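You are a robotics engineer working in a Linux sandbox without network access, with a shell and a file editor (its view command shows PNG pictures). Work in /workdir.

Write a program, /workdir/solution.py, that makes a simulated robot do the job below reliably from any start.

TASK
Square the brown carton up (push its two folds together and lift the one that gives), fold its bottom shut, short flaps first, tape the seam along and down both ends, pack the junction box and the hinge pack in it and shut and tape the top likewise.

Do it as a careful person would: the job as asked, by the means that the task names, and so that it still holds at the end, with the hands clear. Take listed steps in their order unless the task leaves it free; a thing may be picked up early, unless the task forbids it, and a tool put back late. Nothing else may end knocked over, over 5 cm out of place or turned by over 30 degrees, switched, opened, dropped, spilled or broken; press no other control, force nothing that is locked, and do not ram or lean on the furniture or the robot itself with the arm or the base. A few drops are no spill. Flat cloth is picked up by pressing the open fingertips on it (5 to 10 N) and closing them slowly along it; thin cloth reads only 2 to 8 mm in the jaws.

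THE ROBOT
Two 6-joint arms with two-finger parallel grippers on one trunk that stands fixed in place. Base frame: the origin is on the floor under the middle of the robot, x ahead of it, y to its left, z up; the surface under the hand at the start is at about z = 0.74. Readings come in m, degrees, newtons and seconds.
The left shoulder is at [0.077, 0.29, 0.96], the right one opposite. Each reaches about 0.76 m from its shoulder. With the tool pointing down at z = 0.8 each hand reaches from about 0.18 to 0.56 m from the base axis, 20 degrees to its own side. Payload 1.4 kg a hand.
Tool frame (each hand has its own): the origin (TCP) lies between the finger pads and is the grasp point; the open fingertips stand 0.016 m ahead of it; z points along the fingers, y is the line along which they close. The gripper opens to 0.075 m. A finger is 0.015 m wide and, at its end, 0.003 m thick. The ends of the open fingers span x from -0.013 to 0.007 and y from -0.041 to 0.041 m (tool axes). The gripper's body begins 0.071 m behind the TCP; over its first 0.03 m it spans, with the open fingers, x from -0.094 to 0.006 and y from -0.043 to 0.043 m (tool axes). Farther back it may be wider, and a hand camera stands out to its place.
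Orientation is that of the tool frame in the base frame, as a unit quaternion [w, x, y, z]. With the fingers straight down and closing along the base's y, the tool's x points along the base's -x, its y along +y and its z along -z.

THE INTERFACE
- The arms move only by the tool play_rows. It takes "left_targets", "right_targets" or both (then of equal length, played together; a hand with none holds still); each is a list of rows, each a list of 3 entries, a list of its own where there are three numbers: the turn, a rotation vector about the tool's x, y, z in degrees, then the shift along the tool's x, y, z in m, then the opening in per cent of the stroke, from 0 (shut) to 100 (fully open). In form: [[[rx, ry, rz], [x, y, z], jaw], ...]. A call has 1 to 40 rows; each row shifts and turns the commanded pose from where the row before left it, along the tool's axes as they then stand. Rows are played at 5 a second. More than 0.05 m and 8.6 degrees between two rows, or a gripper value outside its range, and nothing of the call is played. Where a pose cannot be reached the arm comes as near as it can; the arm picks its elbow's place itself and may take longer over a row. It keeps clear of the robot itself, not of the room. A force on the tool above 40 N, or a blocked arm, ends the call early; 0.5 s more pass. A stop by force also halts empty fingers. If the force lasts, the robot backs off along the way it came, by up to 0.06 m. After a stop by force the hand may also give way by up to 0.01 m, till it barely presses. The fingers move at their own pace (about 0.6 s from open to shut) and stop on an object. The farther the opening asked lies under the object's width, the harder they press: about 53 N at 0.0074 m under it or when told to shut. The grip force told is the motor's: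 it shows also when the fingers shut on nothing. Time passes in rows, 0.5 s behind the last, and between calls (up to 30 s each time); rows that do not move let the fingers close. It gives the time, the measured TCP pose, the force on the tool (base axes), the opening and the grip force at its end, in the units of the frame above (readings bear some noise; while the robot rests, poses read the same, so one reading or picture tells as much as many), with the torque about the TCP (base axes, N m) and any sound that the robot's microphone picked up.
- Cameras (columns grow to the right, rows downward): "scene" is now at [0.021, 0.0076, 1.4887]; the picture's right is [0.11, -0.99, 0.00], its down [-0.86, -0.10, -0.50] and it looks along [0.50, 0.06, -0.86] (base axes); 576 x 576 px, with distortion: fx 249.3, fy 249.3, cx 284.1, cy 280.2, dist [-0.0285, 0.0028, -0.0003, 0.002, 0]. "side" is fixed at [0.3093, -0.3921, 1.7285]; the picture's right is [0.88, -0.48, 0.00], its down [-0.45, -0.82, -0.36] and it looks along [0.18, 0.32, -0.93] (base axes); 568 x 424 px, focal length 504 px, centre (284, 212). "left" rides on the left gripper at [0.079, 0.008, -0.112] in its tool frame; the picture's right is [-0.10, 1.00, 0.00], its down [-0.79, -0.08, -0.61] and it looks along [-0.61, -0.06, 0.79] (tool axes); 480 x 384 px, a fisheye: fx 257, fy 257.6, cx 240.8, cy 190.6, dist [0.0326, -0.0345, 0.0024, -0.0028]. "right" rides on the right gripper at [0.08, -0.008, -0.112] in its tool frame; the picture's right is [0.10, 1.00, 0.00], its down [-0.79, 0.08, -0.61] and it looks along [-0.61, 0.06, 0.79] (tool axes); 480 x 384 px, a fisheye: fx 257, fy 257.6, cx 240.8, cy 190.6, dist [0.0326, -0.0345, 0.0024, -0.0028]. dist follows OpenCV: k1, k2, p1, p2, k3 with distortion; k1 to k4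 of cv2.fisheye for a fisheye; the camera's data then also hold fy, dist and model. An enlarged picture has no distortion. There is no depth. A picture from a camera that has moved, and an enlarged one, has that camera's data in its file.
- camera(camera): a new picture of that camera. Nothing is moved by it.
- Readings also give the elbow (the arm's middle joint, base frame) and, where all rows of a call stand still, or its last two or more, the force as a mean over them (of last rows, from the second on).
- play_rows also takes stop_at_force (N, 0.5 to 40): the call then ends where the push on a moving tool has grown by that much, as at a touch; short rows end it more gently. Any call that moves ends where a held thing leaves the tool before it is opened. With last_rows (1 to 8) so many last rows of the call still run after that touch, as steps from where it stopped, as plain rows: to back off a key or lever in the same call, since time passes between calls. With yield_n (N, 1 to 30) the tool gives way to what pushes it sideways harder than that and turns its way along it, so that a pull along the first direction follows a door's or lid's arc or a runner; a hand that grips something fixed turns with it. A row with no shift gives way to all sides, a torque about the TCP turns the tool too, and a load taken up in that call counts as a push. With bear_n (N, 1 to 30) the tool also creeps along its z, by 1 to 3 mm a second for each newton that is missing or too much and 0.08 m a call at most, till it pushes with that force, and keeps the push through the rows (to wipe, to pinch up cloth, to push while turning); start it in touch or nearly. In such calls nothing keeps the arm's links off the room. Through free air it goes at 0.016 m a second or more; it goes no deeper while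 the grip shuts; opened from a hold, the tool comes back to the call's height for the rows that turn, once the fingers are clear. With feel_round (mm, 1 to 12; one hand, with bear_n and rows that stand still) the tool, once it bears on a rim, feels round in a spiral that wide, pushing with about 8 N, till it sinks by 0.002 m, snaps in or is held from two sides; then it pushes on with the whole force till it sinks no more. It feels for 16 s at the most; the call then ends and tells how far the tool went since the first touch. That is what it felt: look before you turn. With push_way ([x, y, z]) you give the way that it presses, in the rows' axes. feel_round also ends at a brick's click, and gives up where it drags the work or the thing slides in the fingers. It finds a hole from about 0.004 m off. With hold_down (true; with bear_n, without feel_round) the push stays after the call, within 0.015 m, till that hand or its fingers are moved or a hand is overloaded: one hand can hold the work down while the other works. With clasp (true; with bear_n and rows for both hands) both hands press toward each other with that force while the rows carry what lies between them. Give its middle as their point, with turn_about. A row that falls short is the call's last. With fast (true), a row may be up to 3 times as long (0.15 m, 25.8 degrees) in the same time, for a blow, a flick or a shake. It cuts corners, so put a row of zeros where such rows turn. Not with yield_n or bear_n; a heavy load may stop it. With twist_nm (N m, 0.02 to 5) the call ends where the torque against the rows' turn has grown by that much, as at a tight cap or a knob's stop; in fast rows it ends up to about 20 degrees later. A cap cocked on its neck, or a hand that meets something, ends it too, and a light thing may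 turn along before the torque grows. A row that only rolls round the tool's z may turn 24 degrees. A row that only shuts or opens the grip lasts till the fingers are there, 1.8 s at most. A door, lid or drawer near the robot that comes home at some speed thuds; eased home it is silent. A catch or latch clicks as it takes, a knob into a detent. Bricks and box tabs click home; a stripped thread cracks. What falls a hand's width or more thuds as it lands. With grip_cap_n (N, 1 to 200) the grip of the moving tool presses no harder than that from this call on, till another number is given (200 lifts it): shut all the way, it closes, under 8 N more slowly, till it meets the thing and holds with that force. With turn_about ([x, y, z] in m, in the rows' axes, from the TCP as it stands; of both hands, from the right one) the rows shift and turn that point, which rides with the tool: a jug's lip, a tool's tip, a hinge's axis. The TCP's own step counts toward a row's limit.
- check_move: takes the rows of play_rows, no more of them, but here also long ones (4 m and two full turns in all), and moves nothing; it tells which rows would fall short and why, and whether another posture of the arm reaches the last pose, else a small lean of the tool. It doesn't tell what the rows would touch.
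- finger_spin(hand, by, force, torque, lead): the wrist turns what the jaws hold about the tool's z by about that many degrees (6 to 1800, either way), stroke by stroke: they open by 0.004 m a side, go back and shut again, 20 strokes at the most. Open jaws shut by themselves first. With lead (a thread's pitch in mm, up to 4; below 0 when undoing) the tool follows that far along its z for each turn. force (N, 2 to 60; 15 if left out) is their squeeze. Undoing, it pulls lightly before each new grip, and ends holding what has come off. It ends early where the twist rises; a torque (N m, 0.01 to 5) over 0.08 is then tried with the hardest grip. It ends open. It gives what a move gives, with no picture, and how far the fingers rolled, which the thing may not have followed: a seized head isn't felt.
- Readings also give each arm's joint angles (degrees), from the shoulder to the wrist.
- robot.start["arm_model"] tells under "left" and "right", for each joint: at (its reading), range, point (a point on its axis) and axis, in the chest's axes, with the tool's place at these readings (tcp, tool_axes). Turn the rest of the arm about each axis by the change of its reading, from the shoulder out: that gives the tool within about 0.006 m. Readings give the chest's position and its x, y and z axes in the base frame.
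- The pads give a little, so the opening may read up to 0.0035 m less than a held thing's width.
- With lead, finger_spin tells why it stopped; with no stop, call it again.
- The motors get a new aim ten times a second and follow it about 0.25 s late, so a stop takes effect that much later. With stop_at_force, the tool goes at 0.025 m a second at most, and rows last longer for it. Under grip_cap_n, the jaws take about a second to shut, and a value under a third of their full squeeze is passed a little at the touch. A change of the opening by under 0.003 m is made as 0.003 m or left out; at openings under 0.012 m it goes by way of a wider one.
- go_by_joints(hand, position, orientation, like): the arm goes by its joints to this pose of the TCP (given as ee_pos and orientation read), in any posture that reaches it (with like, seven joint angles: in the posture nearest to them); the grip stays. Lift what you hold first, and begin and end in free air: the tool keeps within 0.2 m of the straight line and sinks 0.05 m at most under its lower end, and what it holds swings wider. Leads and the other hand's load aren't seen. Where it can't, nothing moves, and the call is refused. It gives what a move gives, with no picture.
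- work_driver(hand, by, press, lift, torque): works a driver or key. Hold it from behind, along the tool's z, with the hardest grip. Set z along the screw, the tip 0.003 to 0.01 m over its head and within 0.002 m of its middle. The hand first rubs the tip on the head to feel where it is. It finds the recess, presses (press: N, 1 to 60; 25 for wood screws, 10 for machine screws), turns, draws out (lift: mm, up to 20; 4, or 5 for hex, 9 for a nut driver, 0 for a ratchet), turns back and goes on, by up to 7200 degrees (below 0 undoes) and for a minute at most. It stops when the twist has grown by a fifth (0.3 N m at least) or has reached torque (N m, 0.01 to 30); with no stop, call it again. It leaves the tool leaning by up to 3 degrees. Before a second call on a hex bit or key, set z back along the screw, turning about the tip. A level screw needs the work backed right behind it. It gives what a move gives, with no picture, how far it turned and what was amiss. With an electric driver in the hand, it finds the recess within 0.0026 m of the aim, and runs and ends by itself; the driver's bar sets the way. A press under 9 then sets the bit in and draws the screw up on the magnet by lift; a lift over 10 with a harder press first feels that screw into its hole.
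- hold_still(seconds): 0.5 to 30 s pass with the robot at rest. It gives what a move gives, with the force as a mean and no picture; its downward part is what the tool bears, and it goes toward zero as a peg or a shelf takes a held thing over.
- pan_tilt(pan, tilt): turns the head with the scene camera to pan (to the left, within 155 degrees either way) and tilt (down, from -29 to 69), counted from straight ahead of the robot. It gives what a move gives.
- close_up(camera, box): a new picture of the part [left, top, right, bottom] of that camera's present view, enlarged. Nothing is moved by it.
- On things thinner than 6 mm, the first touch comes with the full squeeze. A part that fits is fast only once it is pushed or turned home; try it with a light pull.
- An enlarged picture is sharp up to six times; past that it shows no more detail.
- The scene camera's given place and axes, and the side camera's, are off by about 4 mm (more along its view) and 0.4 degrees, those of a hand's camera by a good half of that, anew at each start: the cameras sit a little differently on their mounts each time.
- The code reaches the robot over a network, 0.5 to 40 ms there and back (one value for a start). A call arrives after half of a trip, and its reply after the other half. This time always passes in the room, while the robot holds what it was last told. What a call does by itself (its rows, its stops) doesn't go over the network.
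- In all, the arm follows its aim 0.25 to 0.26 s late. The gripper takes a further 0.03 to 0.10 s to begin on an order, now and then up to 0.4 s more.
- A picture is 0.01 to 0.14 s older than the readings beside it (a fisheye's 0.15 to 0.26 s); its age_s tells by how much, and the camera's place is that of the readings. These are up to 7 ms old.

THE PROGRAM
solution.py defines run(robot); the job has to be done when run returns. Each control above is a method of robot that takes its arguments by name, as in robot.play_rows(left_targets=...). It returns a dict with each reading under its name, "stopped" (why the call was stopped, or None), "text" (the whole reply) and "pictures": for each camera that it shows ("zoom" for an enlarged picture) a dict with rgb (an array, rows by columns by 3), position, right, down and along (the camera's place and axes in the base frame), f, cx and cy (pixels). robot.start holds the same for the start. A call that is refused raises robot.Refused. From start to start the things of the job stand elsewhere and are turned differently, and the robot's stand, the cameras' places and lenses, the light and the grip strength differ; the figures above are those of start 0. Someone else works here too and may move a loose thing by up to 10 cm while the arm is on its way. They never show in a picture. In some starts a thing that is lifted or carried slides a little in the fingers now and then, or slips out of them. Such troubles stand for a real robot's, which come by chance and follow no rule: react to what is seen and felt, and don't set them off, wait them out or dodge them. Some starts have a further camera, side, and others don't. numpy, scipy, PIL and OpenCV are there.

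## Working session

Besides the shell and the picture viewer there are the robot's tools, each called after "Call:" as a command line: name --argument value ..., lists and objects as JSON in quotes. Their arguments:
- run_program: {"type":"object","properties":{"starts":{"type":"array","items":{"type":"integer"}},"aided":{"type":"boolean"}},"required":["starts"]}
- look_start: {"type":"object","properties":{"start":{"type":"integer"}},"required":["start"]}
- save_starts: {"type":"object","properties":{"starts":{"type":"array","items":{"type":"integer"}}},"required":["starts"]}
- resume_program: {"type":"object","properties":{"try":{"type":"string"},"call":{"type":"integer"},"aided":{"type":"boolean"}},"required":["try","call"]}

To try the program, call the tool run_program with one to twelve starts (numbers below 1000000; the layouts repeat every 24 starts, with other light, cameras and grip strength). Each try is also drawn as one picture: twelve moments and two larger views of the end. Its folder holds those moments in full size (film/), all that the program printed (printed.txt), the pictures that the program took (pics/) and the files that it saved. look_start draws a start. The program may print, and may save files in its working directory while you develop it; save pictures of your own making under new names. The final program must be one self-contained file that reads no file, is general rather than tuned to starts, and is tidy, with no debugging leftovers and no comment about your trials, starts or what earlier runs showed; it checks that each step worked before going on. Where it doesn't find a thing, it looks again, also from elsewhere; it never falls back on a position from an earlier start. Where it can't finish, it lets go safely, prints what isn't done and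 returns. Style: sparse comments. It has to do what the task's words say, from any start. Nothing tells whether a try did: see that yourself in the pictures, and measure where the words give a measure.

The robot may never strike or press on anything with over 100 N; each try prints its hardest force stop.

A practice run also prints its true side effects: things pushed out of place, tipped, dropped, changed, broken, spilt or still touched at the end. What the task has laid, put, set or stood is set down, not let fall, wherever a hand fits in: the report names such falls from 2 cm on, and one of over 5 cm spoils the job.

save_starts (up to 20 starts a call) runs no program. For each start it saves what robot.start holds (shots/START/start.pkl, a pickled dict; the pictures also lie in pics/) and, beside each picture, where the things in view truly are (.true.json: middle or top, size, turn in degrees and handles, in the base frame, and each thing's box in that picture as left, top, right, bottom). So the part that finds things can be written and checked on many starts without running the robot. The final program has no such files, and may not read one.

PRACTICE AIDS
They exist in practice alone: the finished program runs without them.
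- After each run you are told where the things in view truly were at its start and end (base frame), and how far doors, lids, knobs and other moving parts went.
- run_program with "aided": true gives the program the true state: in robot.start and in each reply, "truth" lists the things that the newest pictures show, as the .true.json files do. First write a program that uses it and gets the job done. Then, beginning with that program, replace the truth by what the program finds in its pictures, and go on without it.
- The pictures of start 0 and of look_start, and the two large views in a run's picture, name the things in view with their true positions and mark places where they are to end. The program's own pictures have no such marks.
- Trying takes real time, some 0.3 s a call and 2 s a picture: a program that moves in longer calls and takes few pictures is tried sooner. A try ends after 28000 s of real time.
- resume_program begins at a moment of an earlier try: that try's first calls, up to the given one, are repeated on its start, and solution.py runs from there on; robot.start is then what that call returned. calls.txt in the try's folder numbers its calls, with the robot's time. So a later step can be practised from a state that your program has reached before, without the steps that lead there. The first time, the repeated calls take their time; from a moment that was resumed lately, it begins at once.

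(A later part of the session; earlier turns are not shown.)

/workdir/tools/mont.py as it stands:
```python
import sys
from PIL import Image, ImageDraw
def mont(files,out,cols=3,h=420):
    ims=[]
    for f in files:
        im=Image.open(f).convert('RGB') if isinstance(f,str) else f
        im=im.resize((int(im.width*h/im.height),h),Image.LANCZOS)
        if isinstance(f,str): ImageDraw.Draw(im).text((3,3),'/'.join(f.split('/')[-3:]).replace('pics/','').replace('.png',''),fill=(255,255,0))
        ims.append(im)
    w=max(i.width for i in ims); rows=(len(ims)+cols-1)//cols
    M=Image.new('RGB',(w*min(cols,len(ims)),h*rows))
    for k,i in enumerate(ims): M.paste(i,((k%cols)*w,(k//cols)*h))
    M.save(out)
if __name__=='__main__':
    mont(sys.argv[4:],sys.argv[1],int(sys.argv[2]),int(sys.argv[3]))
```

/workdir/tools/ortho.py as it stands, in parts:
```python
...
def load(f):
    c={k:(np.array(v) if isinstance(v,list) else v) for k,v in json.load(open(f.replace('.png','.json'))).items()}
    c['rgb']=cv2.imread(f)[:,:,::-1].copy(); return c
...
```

View /workdir/v/a.png

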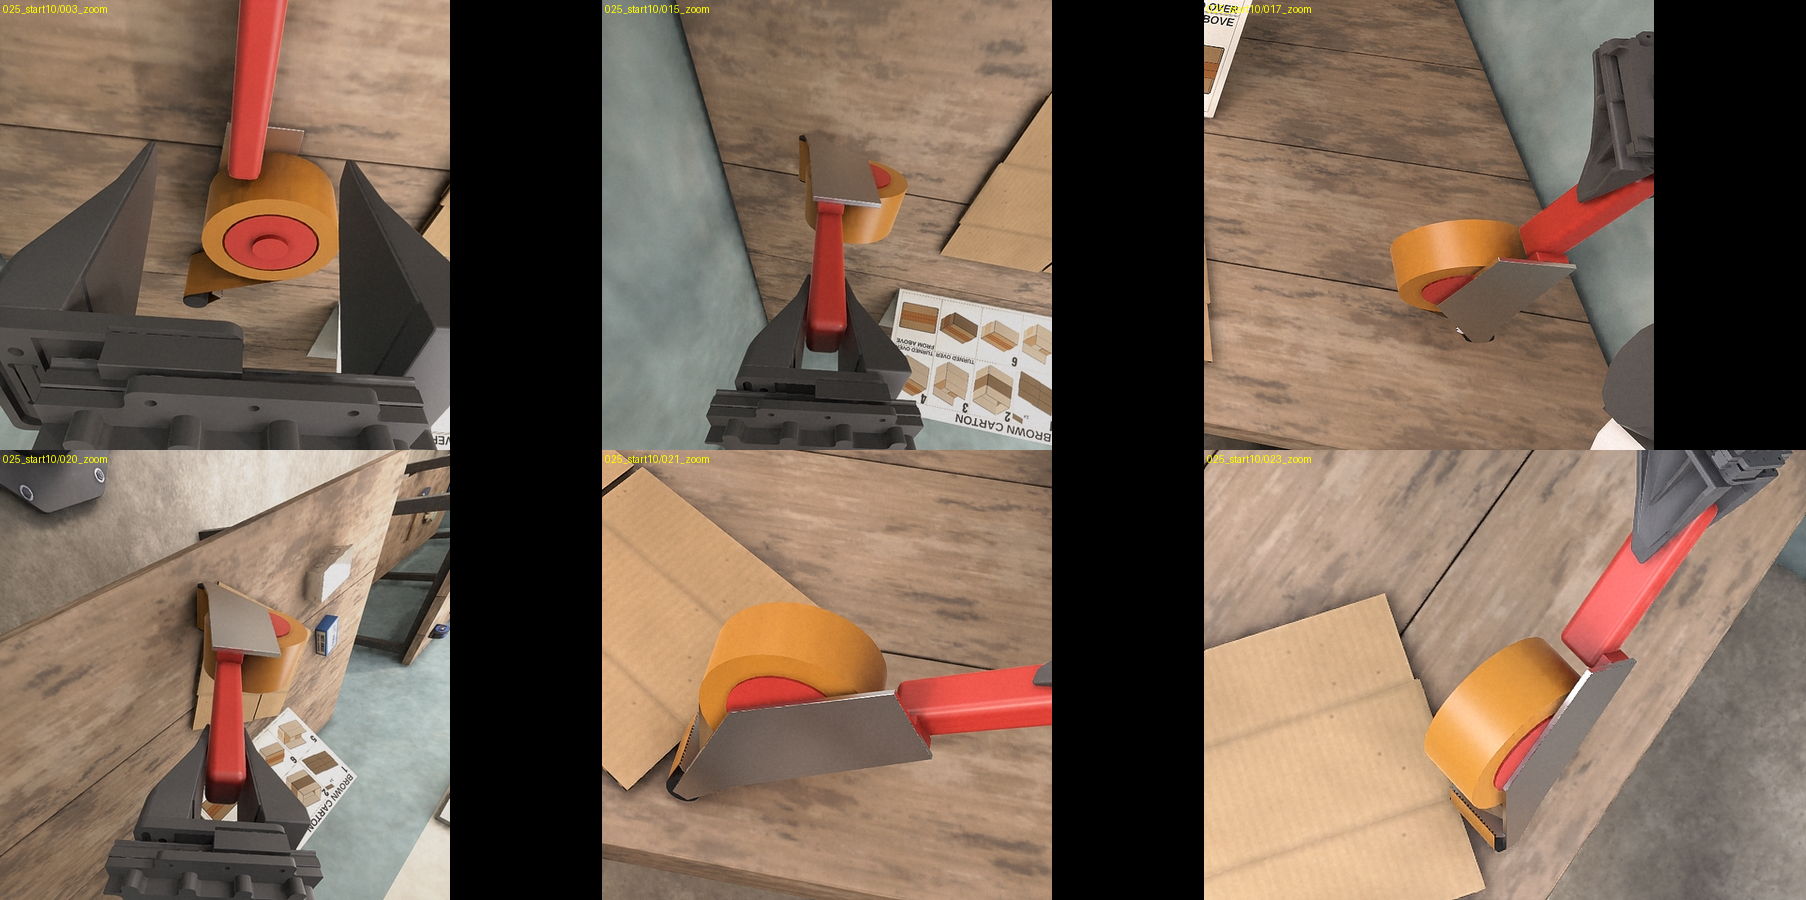

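```bash
cd /workdir && ls && ls exp tools src runs && cat src/kin.py && cat src/bot.py
```

```text
exp
pics
runs
shots
solution.py
src
start0
tools
v
exp:
e1.py
e10.py
e11.py
e12.py
e2.py
e3.py
e4.py
e5.py
e6.py
e7.py
e8.py
e9.py

runs:
003_start0
004_start0
005_start0
006_start2
007_start0
008_start0
009_start0
010_start0
011_start0
012_start19
013_start19
014_start19
015_start10
016_start10
017_start10
018_start10
018_start19
019_start10
020_start10
021_start10
022_start10
023_start10
024_start10
025_start10

src:
bot.py
dev.py
kin.py

tools:
fr.py
last.sh
mk.py
mont.py
ortho.py
import numpy as np
import cv2
from scipy.spatial.transform import Rotation
from scipy.optimize import least_squares

X, Y, Z = np.eye(3)
BASE = {"left": np.array([0.06, 0.3, 0.96]), "right": np.array([0.06, -0.3, 0.96])}
UPPER, FORE, FORE_BEND, WRIST = 0.264, np.hypot(0.245, 0.06), np.arctan2(0.06, 0.245), 0.074
REACH = UPPER + FORE - 0.006
TCP = np.array([0.044, 0.0, 0.1663])
LOW = np.radians([-148, -88, -66, -88, -88, -118])
HIGH = np.radians([148, 118, 85, 88, 88, 118])
FLANGE = np.array([[0.0, 0, 1], [0, 1, 0], [-1, 0, 0]])


def vec(*a):
    return np.array(a, float)


def unit(v):
    v = np.asarray(v, float)
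    return v / np.linalg.norm(v)


def expm(w):
    return cv2.Rodrigues(np.asarray(w, float))[0]


def logm(R):
    return Rotation.from_matrix(R).as_rotvec()


def rot(axis, deg):
    return expm(unit(axis) * np.radians(deg))


def pose(p=(0, 0, 0), R=None):
    T = np.eye(4)
    T[:3, 3] = p
    if R is not None:
        T[:3, :3] = R
    return T


def inv(T):
    return pose(-T[:3, :3].T @ T[:3, 3], T[:3, :3].T)


def at(T, p):
    return np.asarray(p, float) @ T[:3, :3].T + T[:3, 3]


def shifted(T, d):
    return pose(T[:3, 3] + d, T[:3, :3])


def blend(A, B, t):
    R = A[:3, :3] @ expm(t * logm(A[:3, :3].T @ B[:3, :3]))
    return pose(A[:3, 3] + t * (B[:3, 3] - A[:3, 3]), R)


def frame(z, y):
    z = unit(z)
    x = unit(np.cross(y, z))
    return np.column_stack([x, np.cross(z, x), z])


def wrap(deg, period=360):
    return (deg + period / 2) % period - period / 2


def chain(side, q):
    """Joint origins, joint axes and the tool pose at joint angles q."""
    R = expm(Z * q[0])
    p = BASE[side]
    points, axes = [p], [Z]
    for step, axis, angle in (((0.02, 0, 0), Y, q[1]), ((0, 0, UPPER), Y, q[2]), ((0.245, 0, 0.06), Y, q[3]),
                              ((WRIST, 0, 0), -Z, q[4]), ((0, 0, 0), X, q[5])):
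        p = p + R @ step
        points.append(p)
        axes.append(R @ axis)
        R = R @ expm(axis * angle)
    R = R @ FLANGE
    return np.array(points), np.array(axes), pose(p + R @ TCP, R)


def fk(side, q):
    return chain(side, q)[2]


def ik(side, T):
    """Elbow-up joint angles for a tool pose, and their least distance from a limit in degrees."""
    w = T[:3, 3] - T[:3, :3] @ TCP - BASE[side]
    yaw = np.arctan2(w[1], w[0])
    R = expm(-Z * yaw) @ T[:3, :3] @ FLANGE.T
    pitch = np.arctan2(-R[2, 0], R[0, 0])
    if pitch < -np.pi / 2:
        pitch += 2 * np.pi
    swing = -np.arcsin(np.clip(R[1, 0], -1, 1))
    roll = np.arctan2(-R[1, 2], R[1, 1])
    r = np.hypot(w[0], w[1]) - 0.02 - WRIST * np.cos(pitch)
    h = w[2] + WRIST * np.sin(pitch)
    d = np.hypot(r, h)
    elbow = np.arccos(np.clip((min(d, REACH) ** 2 - UPPER ** 2 - FORE ** 2) / (2 * UPPER * FORE), -1, 1))
    q2 = np.arctan2(r, h) - np.arctan2(FORE * np.sin(elbow), UPPER + FORE * np.cos(elbow))
    q3 = elbow + FORE_BEND - np.pi / 2
    q = np.array([yaw, q2, q3, pitch - q2 - q3, swing, roll])
    stretch = (REACH - d) * 500
    return q, min(np.degrees(np.minimum(q - LOW, HIGH - q)).min(), stretch)


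def reachable(side, T):
    q, margin = ik(side, T)
    return T if margin > 1.5 else fk(side, np.clip(q, LOW + 0.026, HIGH - 0.026))


STIFF = vec(80, 80, 80, 10, 10, 10)
TIP = vec(0, 0, 0.016)


def tip(p, R, point=TIP):
    return pose(p - R @ point, R)


def levers(side, q, point):
    points, axes, T = chain(side, q)
    return np.cross(axes, at(T, point) - points)


def pressing(side, T, force, point=TIP):
    """The command that makes the soft joints exert `force` at a tool point while the tool stays at T."""
    q = ik(side, T)[0]
    return fk(side, q + levers(side, q, point) @ force / STIFF)


import re
SIDES = ("left", "right")
FRICTION = np.radians([0.2, 0.85, 0.85, 1.0, 0.65, 0.6])


class Halt(Exception):
    pass


class Bot:
    def __init__(self, robot):
        self.robot = robot
        self.last = robot.start
        self.cmd = {s: self.read(s) for s in SIDES}
        self.sent = dict(self.cmd)
        self.drag = {s: np.zeros(6) for s in SIDES}
        self.jaw = {s: 100.0 for s in SIDES}

    def read(self, side):
        w, x, y, z = self.last[side + "_orientation"]
        return pose(self.last[side + "_ee_pos"], Rotation.from_quat([x, y, z, w]).as_matrix())

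    def opening(self, side):
        return self.last[side + "_opening"]

    def force(self, side):
        return vec(*self.last.get(side + "_mean force", self.last[side + "_force"]))

    def line(self, side, *goals, speed=0.12, spin=35, start=None):
        path, A = [], self.cmd[side] if start is None else start
        for B in goals:
            n = int(np.ceil(max(np.linalg.norm(B[:3, 3] - A[:3, 3]) / (0.2 * speed),
                                np.degrees(np.linalg.norm(logm(A[:3, :3].T @ B[:3, :3]))) / (0.2 * spin), 1)))
            path += [blend(A, B, (i + 1) / n) for i in range(n)]
            A = B
        return path

    def swing(self, side, B, start=None):
        A = self.cmd[side] if start is None else start
        qa, qb = ik(side, A)[0], ik(side, B)[0]
        for n in range(1, 200):
            path = [A] + [fk(side, qa + (qb - qa) * (i + 1) / n) for i in range(n - 1)] + [B]
            steps = [inv(P) @ Q for P, Q in zip(path, path[1:])]
            if all(np.linalg.norm(D[:3, 3]) < 0.04 and np.linalg.norm(logm(D[:3, :3])) < 0.13 for D in steps):
                break
        return path[1:]

    def play(self, left=None, right=None, jaws=None, rest=0, **options):
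        """Follows the paths, leading each joint by its friction. False if the call was cut short."""
        paths = {s: list(p) for s, p in zip(SIDES, (left, right)) if p is not None}
        for s, value in (jaws or {}).items():
            self.jaw[s] = float(value)
            paths.setdefault(s, [self.cmd[s]])
        state = {s: (self.cmd[s], self.sent[s], self.drag[s]) for s in paths}
        rows = []
        for i in range(max(map(len, paths.values())) + rest):
            new, parts = {}, 1
            for s, (aim, sent, drag) in state.items():
                T = paths[s][min(i, len(paths[s]) - 1)]
                q, margin = ik(s, T)
                if margin < 0 and i == len(paths[s]) - 1:
                    print("!! limit", s, round(margin, 1), np.degrees(q).round(0))
                drag = np.clip(drag + (q - ik(s, aim)[0]) / 0.003, -1, 1)
                new[s] = T, fk(s, np.clip(q + FRICTION * drag, LOW + 0.01, HIGH - 0.01)), drag
                D = inv(sent) @ new[s][1]
                parts = max(parts, int(np.linalg.norm(D[:3, 3]) / 0.049) + 1, int(np.linalg.norm(logm(D[:3, :3])) / 0.148) + 1)
            rows += [{s: (blend(state[s][0], new[s][0], k / parts), blend(state[s][1], new[s][1], k / parts), new[s][2]) for s in paths}
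                     for k in range(1, parts + 1)]
            state = new
        for first in range(0, len(rows), 40):
            chunk, args = rows[first:first + 40], {}
            for s in paths:
                sent = [self.sent[s]] + [row[s][1] for row in chunk]
                steps = [inv(P) @ Q for P, Q in zip(sent, sent[1:])]
                args[s + "_targets"] = [[np.degrees(logm(D[:3, :3])).tolist(), D[:3, 3].tolist(), self.jaw[s]] for D in steps]
            self.last = self.robot.play_rows(**args, **options)
            why = self.last["stopped"] or next((v for k, v in self.last.items() if "out of reach" in k), "")
            row = re.search(r"row (\d+)", why)
            for s in paths:
                self.cmd[s], self.sent[s], self.drag[s] = chunk[int(row.group(1)) - 1 if row else -1][s]
                if "now the measured" in why:
                    self.cmd[s] = self.sent[s] = self.read(s)
                    self.drag[s] = np.zeros(6)
            self.after()
            if why:
                print("!! stopped", why)
                return False
        return True

    def home(self, side, T):
        x, y, z, w = Rotation.from_matrix(T[:3, :3]).as_quat()
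        self.last = self.robot.go_by_joints(hand=side, position=T[:3, 3].tolist(), orientation=[w, x, y, z])
        self.cmd[side], self.sent[side], self.drag[side] = T, T, np.zeros(6)
        self.after()

    def after(self):
        pass

    def go(self, side, *goals, jaw=None, speed=0.12, spin=35, **options):
        return self.play(**{side: self.line(side, *goals, speed=speed, spin=spin)}, jaws=None if jaw is None else {side: jaw}, **options)

    def grip(self, side, jaw, **options):
        return self.play(jaws={side: jaw}, rest=2, **options)

    def settle(self, side, goal, rounds=2):
        for _ in range(rounds):
            error = ik(side, goal)[0] - ik(side, self.read(side))[0]
            self.go(side, fk(side, ik(side, self.cmd[side])[0] + error), rest=1)
```

```bash
cd /workdir && cat src/dev.py && cat tools/mk.py tools/last.sh && cat exp/e12.py && cat exp/e10.py exp/e11.py
```

```text
import pickle, time, os, json
np.set_printoptions(precision=4, suppress=True, linewidth=200)


def project(cam, P):
    d = np.asarray(P, float) - cam["position"]
    x, y, z = d @ cam["right"], d @ cam["down"], d @ cam["along"]
    if cam.get("model") == "fisheye":
        r = np.hypot(x, y) + 1e-12
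        t = np.arctan2(r, z)
        k = cam["dist"]
        s = t * (1 + k[0] * t ** 2 + k[1] * t ** 4 + k[2] * t ** 6 + k[3] * t ** 8) / r
        x, y = x * s, y * s
    else:
        x, y = x / z, y / z
        if cam.get("model") == "radial":
            k1, k2, p1, p2, k3 = cam["dist"]
            r = x * x + y * y
            s = 1 + k1 * r + k2 * r * r + k3 * r ** 3
            x, y = x * s + 2 * p1 * x * y + p2 * (r + 2 * x * x), y * s + p1 * (r + 2 * y * y) + 2 * p2 * x * y
    return np.stack([cam["cx"] + cam["f"] * x, cam["cy"] + cam.get("fy", cam["f"]) * y], -1)


class Counter:
    def __init__(self, robot, n):
        self._r, self.n, self.start, self.Refused = robot, n, robot.start, robot.Refused

    def __getattr__(self, name):
        f = getattr(self._r, name)
        def call(**k):
            self.n += 1
            return f(**k)
        return call


class Dev(Bot):
    def __init__(self, robot):
        st = globals().get("RESUME")
        Bot.__init__(self, Counter(robot, st["n"] if st else 0))
        self.log, self.truth, self.cams = [], {}, {}
        if st:
            self.cmd = {s: np.array(v) for s, v in st["cmd"].items()}
            self.sent = {s: np.array(v) for s, v in st["sent"].items()}
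            self.drag = {s: np.array(v) for s, v in st["drag"].items()}
            self.jaw = st["jaw"]
            self.truth = st["truth"]
        self.note(robot.start)

    def note(self, r):
        self.fresh = set()
        for t in r.get("truth", []) or []:
            n = t["name"].replace("brown carton ", "")
            self.truth[n] = t
            self.fresh.add(n)

    def after(self):
        self.note(self.last)
        self.log.append(dict(n=self.robot.n, cmd={s: T.tolist() for s, T in self.cmd.items()}, sent={s: T.tolist() for s, T in self.sent.items()}, drag={s: T.tolist() for s, T in self.drag.items()}, jaw=dict(self.jaw), truth=dict(self.truth), fresh=list(self.fresh),
                             r={k: v for k, v in self.last.items() if k not in ("pictures", "truth")}))
        pickle.dump(self.log, open("log.pkl", "wb"))
        extra = [l for l in self.last["text"].split("\n") if not re.match(r"(left|right)[_ ](ee_pos|orientation|force|mean force|torque|opening|finger_force|joint|elbow)|chest|head|clock|stopped in|stops so far", l)]
        if extra:
            print("   >>", self.robot.n, extra)

    def show(self, tag, *sides):
        print(f"[{self.robot.n}] {tag}", end="")
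        for s in sides:
            M, C = self.read(s), self.cmd[s]
            print(f" {s[0].upper()}: p", M[:3, 3].round(3), "dp", ((M[:3, 3] - C[:3, 3]) * 1000).round(0).astype(int),
                  "F", self.force(s).round(0).astype(int), "op", round(self.opening(s) * 1000, 1), end="")
        print()

    def carton(self):
        T = self.truth
        f = lambda n: (("%d" if n in self.fresh else "(%d)") % T[n]["now"]) if n in T else "?"
        c = T.get("inside", {})
        print("     walls", f("left wall"), f("right wall"), f("back wall"), "| bot LRFB", *[f(s + " bottom flap") for s in ("left", "right", "front", "back")],
              "| top", *[f(s + " top flap") for s in ("left", "right", "front", "back")], "|", c.get("top"), c.get("yaw"),
              *([T["brown carton"]["centre"], T["brown carton"]["tilt"]] if "brown carton" in self.fresh else []))

    def zoom(self, cam, P, size):
        if cam not in self.cams or cam in SIDES:
            self.cams[cam] = {k: v for k, v in self.robot.camera(camera=cam)["pictures"][cam].items()}
        c = self.cams[cam]
        u = project(c, P)
        h = size / 2 * c["f"] / ((np.asarray(P) - c["position"]) @ c["along"])
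        H, W = c["rgb"].shape[:2]
        box = [max(0, u[0] - h), max(0, u[1] - h), min(W, u[0] + h), min(H, u[1] + h)]
        try:
            r = self.robot.close_up(camera=cam, box=[int(round(v)) for v in box])
        except self.robot.Refused as e:
            print("zoom refused", e); return
        self.note(r)
        r["pictures"]["zoom"]["rgb"]
        return r["pictures"]["zoom"]

    def head(self, P):
        d = np.asarray(P) - vec(0, 0, 1.5)
        self.last = self.robot.pan_tilt(pan=float(np.degrees(np.arctan2(d[1], d[0]))), tilt=float(min(68, np.degrees(np.arctan2(-d[2], np.hypot(*d[:2]))))))
        self.cams.pop("scene", None)
        self.after()


def down(yaw=0, lean=0, toward=None):
    """Tool pointing down, camera toward the robot at yaw 0; leaned by `lean` degrees toward a heading."""
    h = yaw if toward is None else toward
    return rot(rot(Z, h) @ Y, -lean) @ rot(Z, yaw) @ frame(-Z, Y)


def quiet(fn):
    """Sends the prints to out.txt."""
    def run(robot):
        import contextlib, traceback
        with open("out.txt", "w") as f, contextlib.redirect_stdout(f):
            try:
                fn(robot)
            except Exception:
                traceback.print_exc(file=f)
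    return run


def flat(b):
    c=b.truth["inside"]; z=b.truth["junction box"]["foot_top_z"][0]
    return pose([c["top"][0],c["top"][1],z],rot(Z,c["yaw"]))@pose([0,0.0397,0]), c["yaw"]


def arc(r, a):
    return r * np.cos(np.radians(a)), r * np.sin(np.radians(a))


def gunframe(b):
    g = b.truth["red tape gun"]
    return pose(g["handles"][0], rot(Z, g["yaw"]))
#!/usr/bin/env python3
"""mk.py exp.py [run_dir call]: builds solution.py for an experiment"""
import sys,pickle,glob
src=''.join(open(f'/workdir/src/{n}.py').read() for n in ('kin','bot','dev'))
if len(sys.argv)>2:
    d=glob.glob(f'/workdir/runs/{sys.argv[2]}*')[0]
    log=pickle.load(open(glob.glob(d+'/**/log.pkl',recursive=True)[0],'rb')); n=int(sys.argv[3])
    e=[l for l in log if l['n']<=n][-1]
    src+='\nRESUME='+repr(dict(n=n,cmd=e['cmd'],sent=e['sent'],drag=e['drag'],jaw=e['jaw'],truth=e['truth']))+'\n'
open('/workdir/solution.py','w').write(src+open(sys.argv[1]).read()+'\nrun=quiet(run)\n')
#!/bin/bash
# last.sh [cols] [height] [n]: prints the newest try's output and makes v/a.png of its last n zooms
d=$(ls -d /workdir/runs/* | tail -1); echo $d; cut -c1-260 $d/out.txt
ls $d/pics/*zoom.png >/dev/null 2>&1 && python3 /workdir/tools/mont.py /workdir/v/a.png ${1:-4} ${2:-360} $(ls $d/pics/*zoom.png | tail -${3:-${1:-4}})

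def run(robot):
    b=Dev(robot)
    G=gunframe(b); yaw=b.truth["red tape gun"]["yaw"]; print(b.truth["red tape gun"])
    R=down(yaw,10,yaw); p=at(G,[-0.005,0,0])
    b.play(left=b.swing("left",pose([0.3,0.3,0.95],down(0))),right=b.swing("right",pose(p+Z*0.1,R)))
    b.zoom("right",at(G,[0.13,0,0]),0.3)
    b.go("right",pose(p,R),speed=0.06); b.show("at","right")
    b.grip("right",0,grip_cap_n=5); b.show("grip","right")
    R0=down(yaw)
    for h in (0.05,0.1,0.15,0.2,0.27):
        b.go("right",pose(p+Z*h-X*h*0.15,R0),speed=0.06); b.show(f"h{h}","right"); print(b.truth["red tape gun"],"red tape gun" in b.fresh)
    b.grip("right",0,grip_cap_n=200); b.show("grip","right"); print(b.last["right_finger_force"])
    b.zoom("right",at(b.read("right"),[0,0,0.15]),0.35)
    b.zoom("scene",at(b.read("right"),[0,0,0.1]),0.4)
    T=pose([0.40,-0.25,0.98],down(0,50,70)@rot(Z,0))
    T[:3,:3]=rot(Z,70)@frame(vec(*arc(1,40))[[0,0,1]]*[1,0,-1],Z)
    b.go("right",T); b.show("over","right"); print(b.truth["red tape gun"])
    b.zoom("right",at(b.read("right"),[0,0,0.15]),0.35)
    b.zoom("scene",at(b.read("right"),[0,0,0.15]),0.3)
    b.zoom("side",at(b.read("right"),[0,0,0.15]),0.3)

def run(robot):
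    b=Dev(robot)
    C,yaw=flat(b); U,V=C[:3,0],C[:3,1]
    RL=down(-30,45,-50); RR=down(yaw+180,28,yaw+90)
    P=lambda u,v,h,R: tip(at(C,[u,v,h]),R)
    u=0.15
    b.play(left=b.swing("left",P(0.07,0.0,0.06,RL)),right=b.swing("right",P(u,-0.14,0.06,RR)),jaws={"left":0,"right":0})
    b.play(left=b.line("left",P(0.07,0.0,0,RL),speed=0.06),right=b.line("right",P(u,-0.14,-0.015,RR),speed=0.06),rest=2); b.show("table","left","right")
    z0=at(inv(C)@b.read("right"),TIP)[2]; print("z0",z0)
    b.go("left",pressing("left",b.read("left"),-Z*20-V*4),rest=2)
    b.go("right",P(u,-0.14,z0+0.007,RR),P(u,-0.097,z0+0.007,RR),speed=0.04,rest=2); b.show("touch","left","right"); b.carton()
    p0=at(inv(C)@b.read("right"),TIP)
    for a,Ft,Fr in ((5,2,6),(10,3,7),(15,4,7),(20,5,7),(30,5,7),(40,5,6),(50,5,5),(60,5,4),(70,5,3),(80,5,2),(90,5,1)):
        c,s=arc(1,a)
        T=P(u,p0[1]+0.0714*(1-c),p0[2]+0.0714*s,RR)
        b.go("right",pressing("right",T,Ft*(s*V+c*Z)+Fr*(c*V-s*Z)),speed=0.05,rest=3); b.show(f"a{a}","right"); b.carton()
    b.zoom("right",at(b.read("right"),TIP),0.2)
    b.go("right",P(u,-0.15,0.06,RR),rest=3); b.carton()
    b.play(right=[b.cmd["right"]],rest=30); b.carton()
    b.zoom("scene",at(C,[0.07,0,0]),0.5)

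def run(robot):
    b=Dev(robot)
    C,yaw=flat(b); U,V=C[:3,0],C[:3,1]
    P=lambda u,v,h,R: tip(at(C,[u,v,h]),R)
    RL=down(yaw+90,40,yaw); RR=down(yaw+180,35,yaw+90)
    A=b.read("left")
    b.go("right",P(0.135,-0.135,0.025,RR),P(0.135,-0.065,0.022,RR),P(0.135,-0.065,0.004,RR),speed=0.04,rest=2); b.show("in","right"); b.carton()
    B=b.read("right"); print(at(inv(C)@B,TIP))
    b.go("right",pressing("right",B,-Z*16+V*2),rest=2,speed=0.05);b.show("pin","right"); b.carton()
    b.zoom("right",at(b.read("right"),TIP),0.15)
    b.go("left",A,shifted(A,Z*0.06))
    b.play(left=b.swing("left",P(-0.125,-0.025,0.05,RL)))
    b.go("left",P(-0.125,-0.025,0,RL),P(-0.085,-0.025,0.0,RL),speed=0.04,rest=2); b.show("touch","left","right"); b.carton()
    p0=at(inv(C)@b.read("left"),TIP); print(p0)
    for a,Ft,Fr in ((3,1,5),(6,1,5),(10,1,5),(15,2,5),(20,2,5),(30,2,5),(40,2,5),(50,2,4),(60,2,4)):
        c,s=arc(1,a)
        T=P(p0[0]+0.2*(1-c),p0[1],p0[2]+0.2*s,RL)
        F=Ft*(s*U+c*Z)+Fr*(c*U-s*Z)
        b.go("left",pressing("left",T,F),speed=0.05,rest=3); b.show(f"a{a}","left","right"); b.carton()
    b.zoom("right",at(b.read("right"),TIP),0.3)
    b.zoom("scene",at(C,[0.07,0,0]),0.5)
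    b.go("left",P(-0.14,-0.025,0.15,RL),rest=3); b.carton()
    b.zoom("scene",at(C,[0.07,0,0]),0.5)
```

View /workdir/start0/pics/000_scene.png

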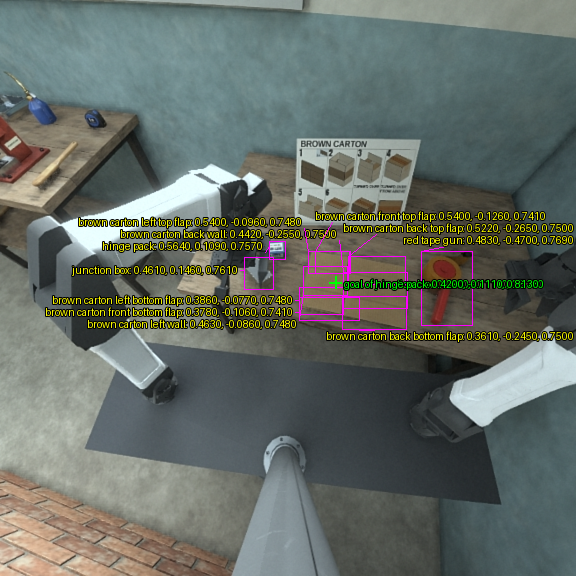

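```bash
cd /workdir && ls runs/025_start10 runs/025_start10/pics && cat runs/025_start10/out.txt | cut -c1-400 && cat runs/025_start10/calls.txt | cut -c1-200 && python3 -c "
import json
d=json.load(open('shots/10/pics/000_scene.true.json'))
for t in d['things']: print(t)
print([k for k in d])
" && tools/last.sh 4 400 4
```

```text
runs/025_start10:
calls.txt
film
film.png
log.pkl
out.txt
pics
printed.txt
solution.py

runs/025_start10/pics:
000_left.json
000_left.png
000_right.json
000_right.png
000_scene.json
000_scene.png
000_side.json
000_side.png
002_right.json
002_right.png
003_zoom.json
003_zoom.png
014_right.json
014_right.png
015_zoom.json
015_zoom.png
016_scene.json
016_scene.png
017_zoom.json
017_zoom.png
019_right.json
019_right.png
020_zoom.json
020_zoom.png
021_zoom.json
021_zoom.png
022_side.json
022_side.png
023_zoom.json
023_zoom.png
{'name': 'red tape gun', 'centre': [0.555, -0.399, 0.777], 'size': [0.307, 0.125, 0.058], 'yaw': 6.0, 'tilt': 0, 'foot_top_z': [0.748, 0.806], 'handles': [[0.464, -0.426, 0.777]]}
[4] at R: p [ 0.458 -0.425  0.777] dp [-1  1  0] F [0 0 1] op 74.9
[5] grip R: p [ 0.46  -0.424  0.775] dp [ 1  2 -2] F [0 0 2] op 22.1
[6] h0.05 R: p [ 0.456 -0.428  0.824] dp [ 4 -1 -3] F [-5  0 -2] op 22.4
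{'name': 'red tape gun', 'centre': [0.55, -0.404, 0.803], 'size': [0.307, 0.125, 0.058], 'yaw': 5.0, 'tilt': 12, 'foot_top_z': [0.74, 0.866], 'handles': [[0.46, -0.43, 0.823]]} True
[7] h0.1 R: p [ 0.445 -0.428  0.866] dp [  1  -2 -11] F [ 1  1 -4] op 22.4
{'name': 'red tape gun', 'centre': [0.536, -0.405, 0.826], 'size': [0.307, 0.125, 0.058], 'yaw': 5.0, 'tilt': 22, 'foot_top_z': [0.739, 0.912], 'handles': [[0.451, -0.429, 0.861]]} True
[8] h0.15 R: p [ 0.44  -0.428  0.916] dp [  3  -2 -11] F [ 1  0 -4] op 22.4
{'name': 'red tape gun', 'centre': [0.521, -0.406, 0.853], 'size': [0.307, 0.125, 0.058], 'yaw': 4.0, 'tilt': 35, 'foot_top_z': [0.737, 0.969], 'handles': [[0.447, -0.429, 0.908]]} True
[9] h0.2 R: p [ 0.437 -0.43   0.964] dp [  8  -4 -13] F [ 0  1 -3] op 22.1
{'name': 'red tape gun', 'centre': [0.501, -0.411, 0.878], 'size': [0.307, 0.125, 0.058], 'yaw': 3.0, 'tilt': 51, 'foot_top_z': [0.737, 1.019], 'handles': [[0.444, -0.432, 0.952]]} True
!! limit right -18.6 [-17.  42. -59. 107.  -0. -23.]
[10] h0.27 R: p [ 0.488 -0.45   1.039] dp [ 70 -24  -8] F [-4  1 -7] op 22.1
{'name': 'red tape gun', 'centre': [0.497, -0.451, 0.921], 'size': [0.307, 0.125, 0.058], 'yaw': -60.0, 'tilt': 86, 'foot_top_z': [0.759, 1.084], 'handles': [[0.491, -0.455, 1.016]]} True
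!! limit right -18.6 [-17.  42. -59. 107.  -0. -23.]
[11] grip R: p [ 0.488 -0.45   1.04 ] dp [ 70 -23  -8] F [ 0  0 -4] op 21.8
49.1
[16] over R: p [ 0.39  -0.256  0.965] dp [-10  -6 -15] F [ 1 -3 -2] op 21.8
{'name': 'red tape gun', 'centre': [0.391, -0.162, 0.895], 'size': [0.307, 0.125, 0.058], 'yaw': 90.0, 'tilt': 100, 'foot_top_z': [0.741, 1.05], 'handles': [[0.387, -0.242, 0.947]]}
1 1.8 s play_rows
2 1.8 s camera
3 1.8 s close_up
4 4.1 s play_rows
5 9.3 s play_rows
6 10.8 s play_rows
7 12.3 s play_rows
8 13.9 s play_rows
9 15.4 s play_rows
10 17.1 s play_rows
11 18.2 s play_rows
12 18.2 s camera
13 18.2 s close_up
14 18.3 s camera
15 18.3 s close_up
16 21.2 s play_rows
17 21.2 s camera
18 21.2 s close_up
19 21.2 s close_up
20 21.2 s camera
21 21.2 s close_up
{'name': 'brown carton', 'centre': [0.485, -0.015, 0.75], 'size': [0.2, 0.091, 0.004], 'yaw': -84.0, 'tilt': 0, 'foot_top_z': [0.748, 0.752]}
{'name': 'junction box', 'centre': [0.399, 0.188, 0.769], 'size': [0.102, 0.054, 0.042], 'yaw': -84.0, 'tilt': 0, 'foot_top_z': [0.748, 0.79], 'box': [246, 293, 285, 321]}
{'name': 'brown carton inside', 'top': [0.446, -0.019, 0.822], 'size': [0.188, 0.128], 'yaw': -84.0}
{'name': 'hinge pack', 'centre': [0.544, 0.283, 0.765], 'size': [0.085, 0.05, 0.034], 'yaw': 23.0, 'tilt': 0, 'foot_top_z': [0.748, 0.782], 'box': [245, 250, 262, 278]}
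{'name': 'brown carton right bottom flap', 'centre': [0.425, -0.192, 0.753], 'handles': [[0.396, -0.172, 0.752]], 'moves': 'turns', 'axis': [-0.1, 0.99, -0.03], 'pivot': [0.461, -0.188, 0.753], 'now': -0.0, 'shut_open': [90.0, 0.0]}
{'name': 'red tape gun', 'centre': [0.555, -0.399, 0.777], 'size': [0.307, 0.125, 0.058], 'yaw': 6.0, 'tilt': 0, 'foot_top_z': [0.748, 0.806], 'handles': [[0.464, -0.426, 0.777]], 'box': [446, 269, 499, 367]}
{'name': 'brown carton back bottom flap', 'centre': [0.418, -0.162, 0.759], 'handles': [[0.394, -0.197, 0.759]], 'moves': 'turns', 'axis': [0.1, -0.99, 0.0], 'pivot': [0.454, -0.159, 0.759], 'now': 0.0, 'shut_open': [90.0, 0.0], 'box': [351, 319, 423, 354]}
{'name': 'brown carton back wall', 'centre': [0.499, -0.154, 0.759], 'moves': 'turns', 'axis': [-0.99, -0.1, 0.0], 'pivot': [0.509, -0.253, 0.757], 'now': 178.0, 'shut_open': [90.0, 0.0], 'box': [351, 292, 422, 331]}
['time_s', 'things']
/workdir/runs/025_start10
{'name': 'red tape gun', 'centre': [0.555, -0.399, 0.777], 'size': [0.307, 0.125, 0.058], 'yaw': 6.0, 'tilt': 0, 'foot_top_z': [0.748, 0.806], 'handles': [[0.464, -0.426, 0.777]]}
[4] at R: p [ 0.458 -0.425  0.777] dp [-1  1  0] F [0 0 1] op 74.9
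[5] grip R: p [ 0.46  -0.424  0.775] dp [ 1  2 -2] F [0 0 2] op 22.1
[6] h0.05 R: p [ 0.456 -0.428  0.824] dp [ 4 -1 -3] F [-5  0 -2] op 22.4
{'name': 'red tape gun', 'centre': [0.55, -0.404, 0.803], 'size': [0.307, 0.125, 0.058], 'yaw': 5.0, 'tilt': 12, 'foot_top_z': [0.74, 0.866], 'handles': [[0.46, -0.43, 0.823]]} True
[7] h0.1 R: p [ 0.445 -0.428  0.866] dp [  1  -2 -11] F [ 1  1 -4] op 22.4
{'name': 'red tape gun', 'centre': [0.536, -0.405, 0.826], 'size': [0.307, 0.125, 0.058], 'yaw': 5.0, 'tilt': 22, 'foot_top_z': [0.739, 0.912], 'handles': [[0.451, -0.429, 0.861]]} True
[8] h0.15 R: p [ 0.44  -0.428  0.916] dp [  3  -2 -11] F [ 1  0 -4] op 22.4
{'name': 'red tape gun', 'centre': [0.521, -0.406, 0.853], 'size': [0.307, 0.125, 0.058], 'yaw': 4.0, 'tilt': 35, 'foot_top_z': [0.737, 0.969], 'handles': [[0.447, -0.429, 0.908]]} True
[9] h0.2 R: p [ 0.437 -0.43   0.964] dp [  8  -4 -13] F [ 0  1 -3] op 22.1
{'name': 'red tape gun', 'centre': [0.501, -0.411, 0.878], 'size': [0.307, 0.125, 0.058], 'yaw': 3.0, 'tilt': 51, 'foot_top_z': [0.737, 1.019], 'handles': [[0.444, -0.432, 0.952]]} True
!! limit right -18.6 [-17.  42. -59. 107.  -0. -23.]
[10] h0.27 R: p [ 0.488 -0.45   1.039] dp [ 70 -24  -8] F [-4  1 -7] op 22.1
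{'name': 'red tape gun', 'centre': [0.497, -0.451, 0.921], 'size': [0.307, 0.125, 0.058], 'yaw': -60.0, 'tilt': 86, 'foot_top_z': [0.759, 1.084], 'handles': [[0.491, -0.455, 1.016]]} True
!! limit right -18.6 [-17.  42. -59. 107.  -0. -23.]
[11] grip R: p [ 0.488 -0.45   1.04 ] dp [ 70 -23  -8] F [ 0  0 -4] op 21.8
49.1
[16] over R: p [ 0.39  -0.256  0.965] dp [-10  -6 -15] F [ 1 -3 -2] op 21.8
{'name': 'red tape gun', 'centre': [0.391, -0.162, 0.895], 'size': [0.307, 0.125, 0.058], 'yaw': 90.0, 'tilt': 100, 'foot_top_z': [0.741, 1.05], 'handles': [[0.387, -0.242, 0.947]]}
```

View /workdir/v/a.png

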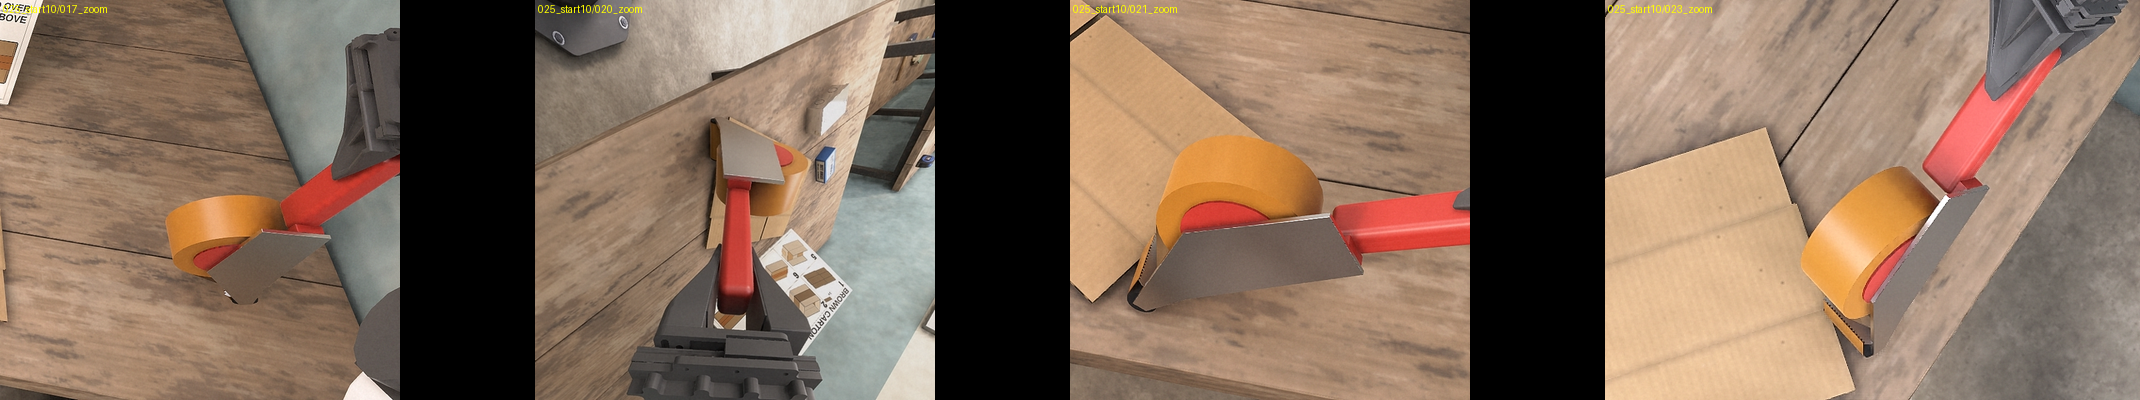

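```bash
cd /workdir && ls runs/003_start0/pics v
```

```text
runs/003_start0/pics:
000_left.json
000_left.png
000_right.json
000_right.png
000_scene.json
000_scene.png
000_side.json
000_side.png
001_zoom.json
001_zoom.png
002_zoom.json
002_zoom.png
003_zoom.json
003_zoom.png
004_zoom.json
004_zoom.png
005_zoom.json
005_zoom.png
006_zoom.json
006_zoom.png

v:
a.png
b.png
lay0.png
lay1.png
```

```bash
cd /workdir && python3 tools/mont.py v/a.png 3 520 runs/003_start0/pics/00[1-6]_zoom.png
```

```text
(no output)
```

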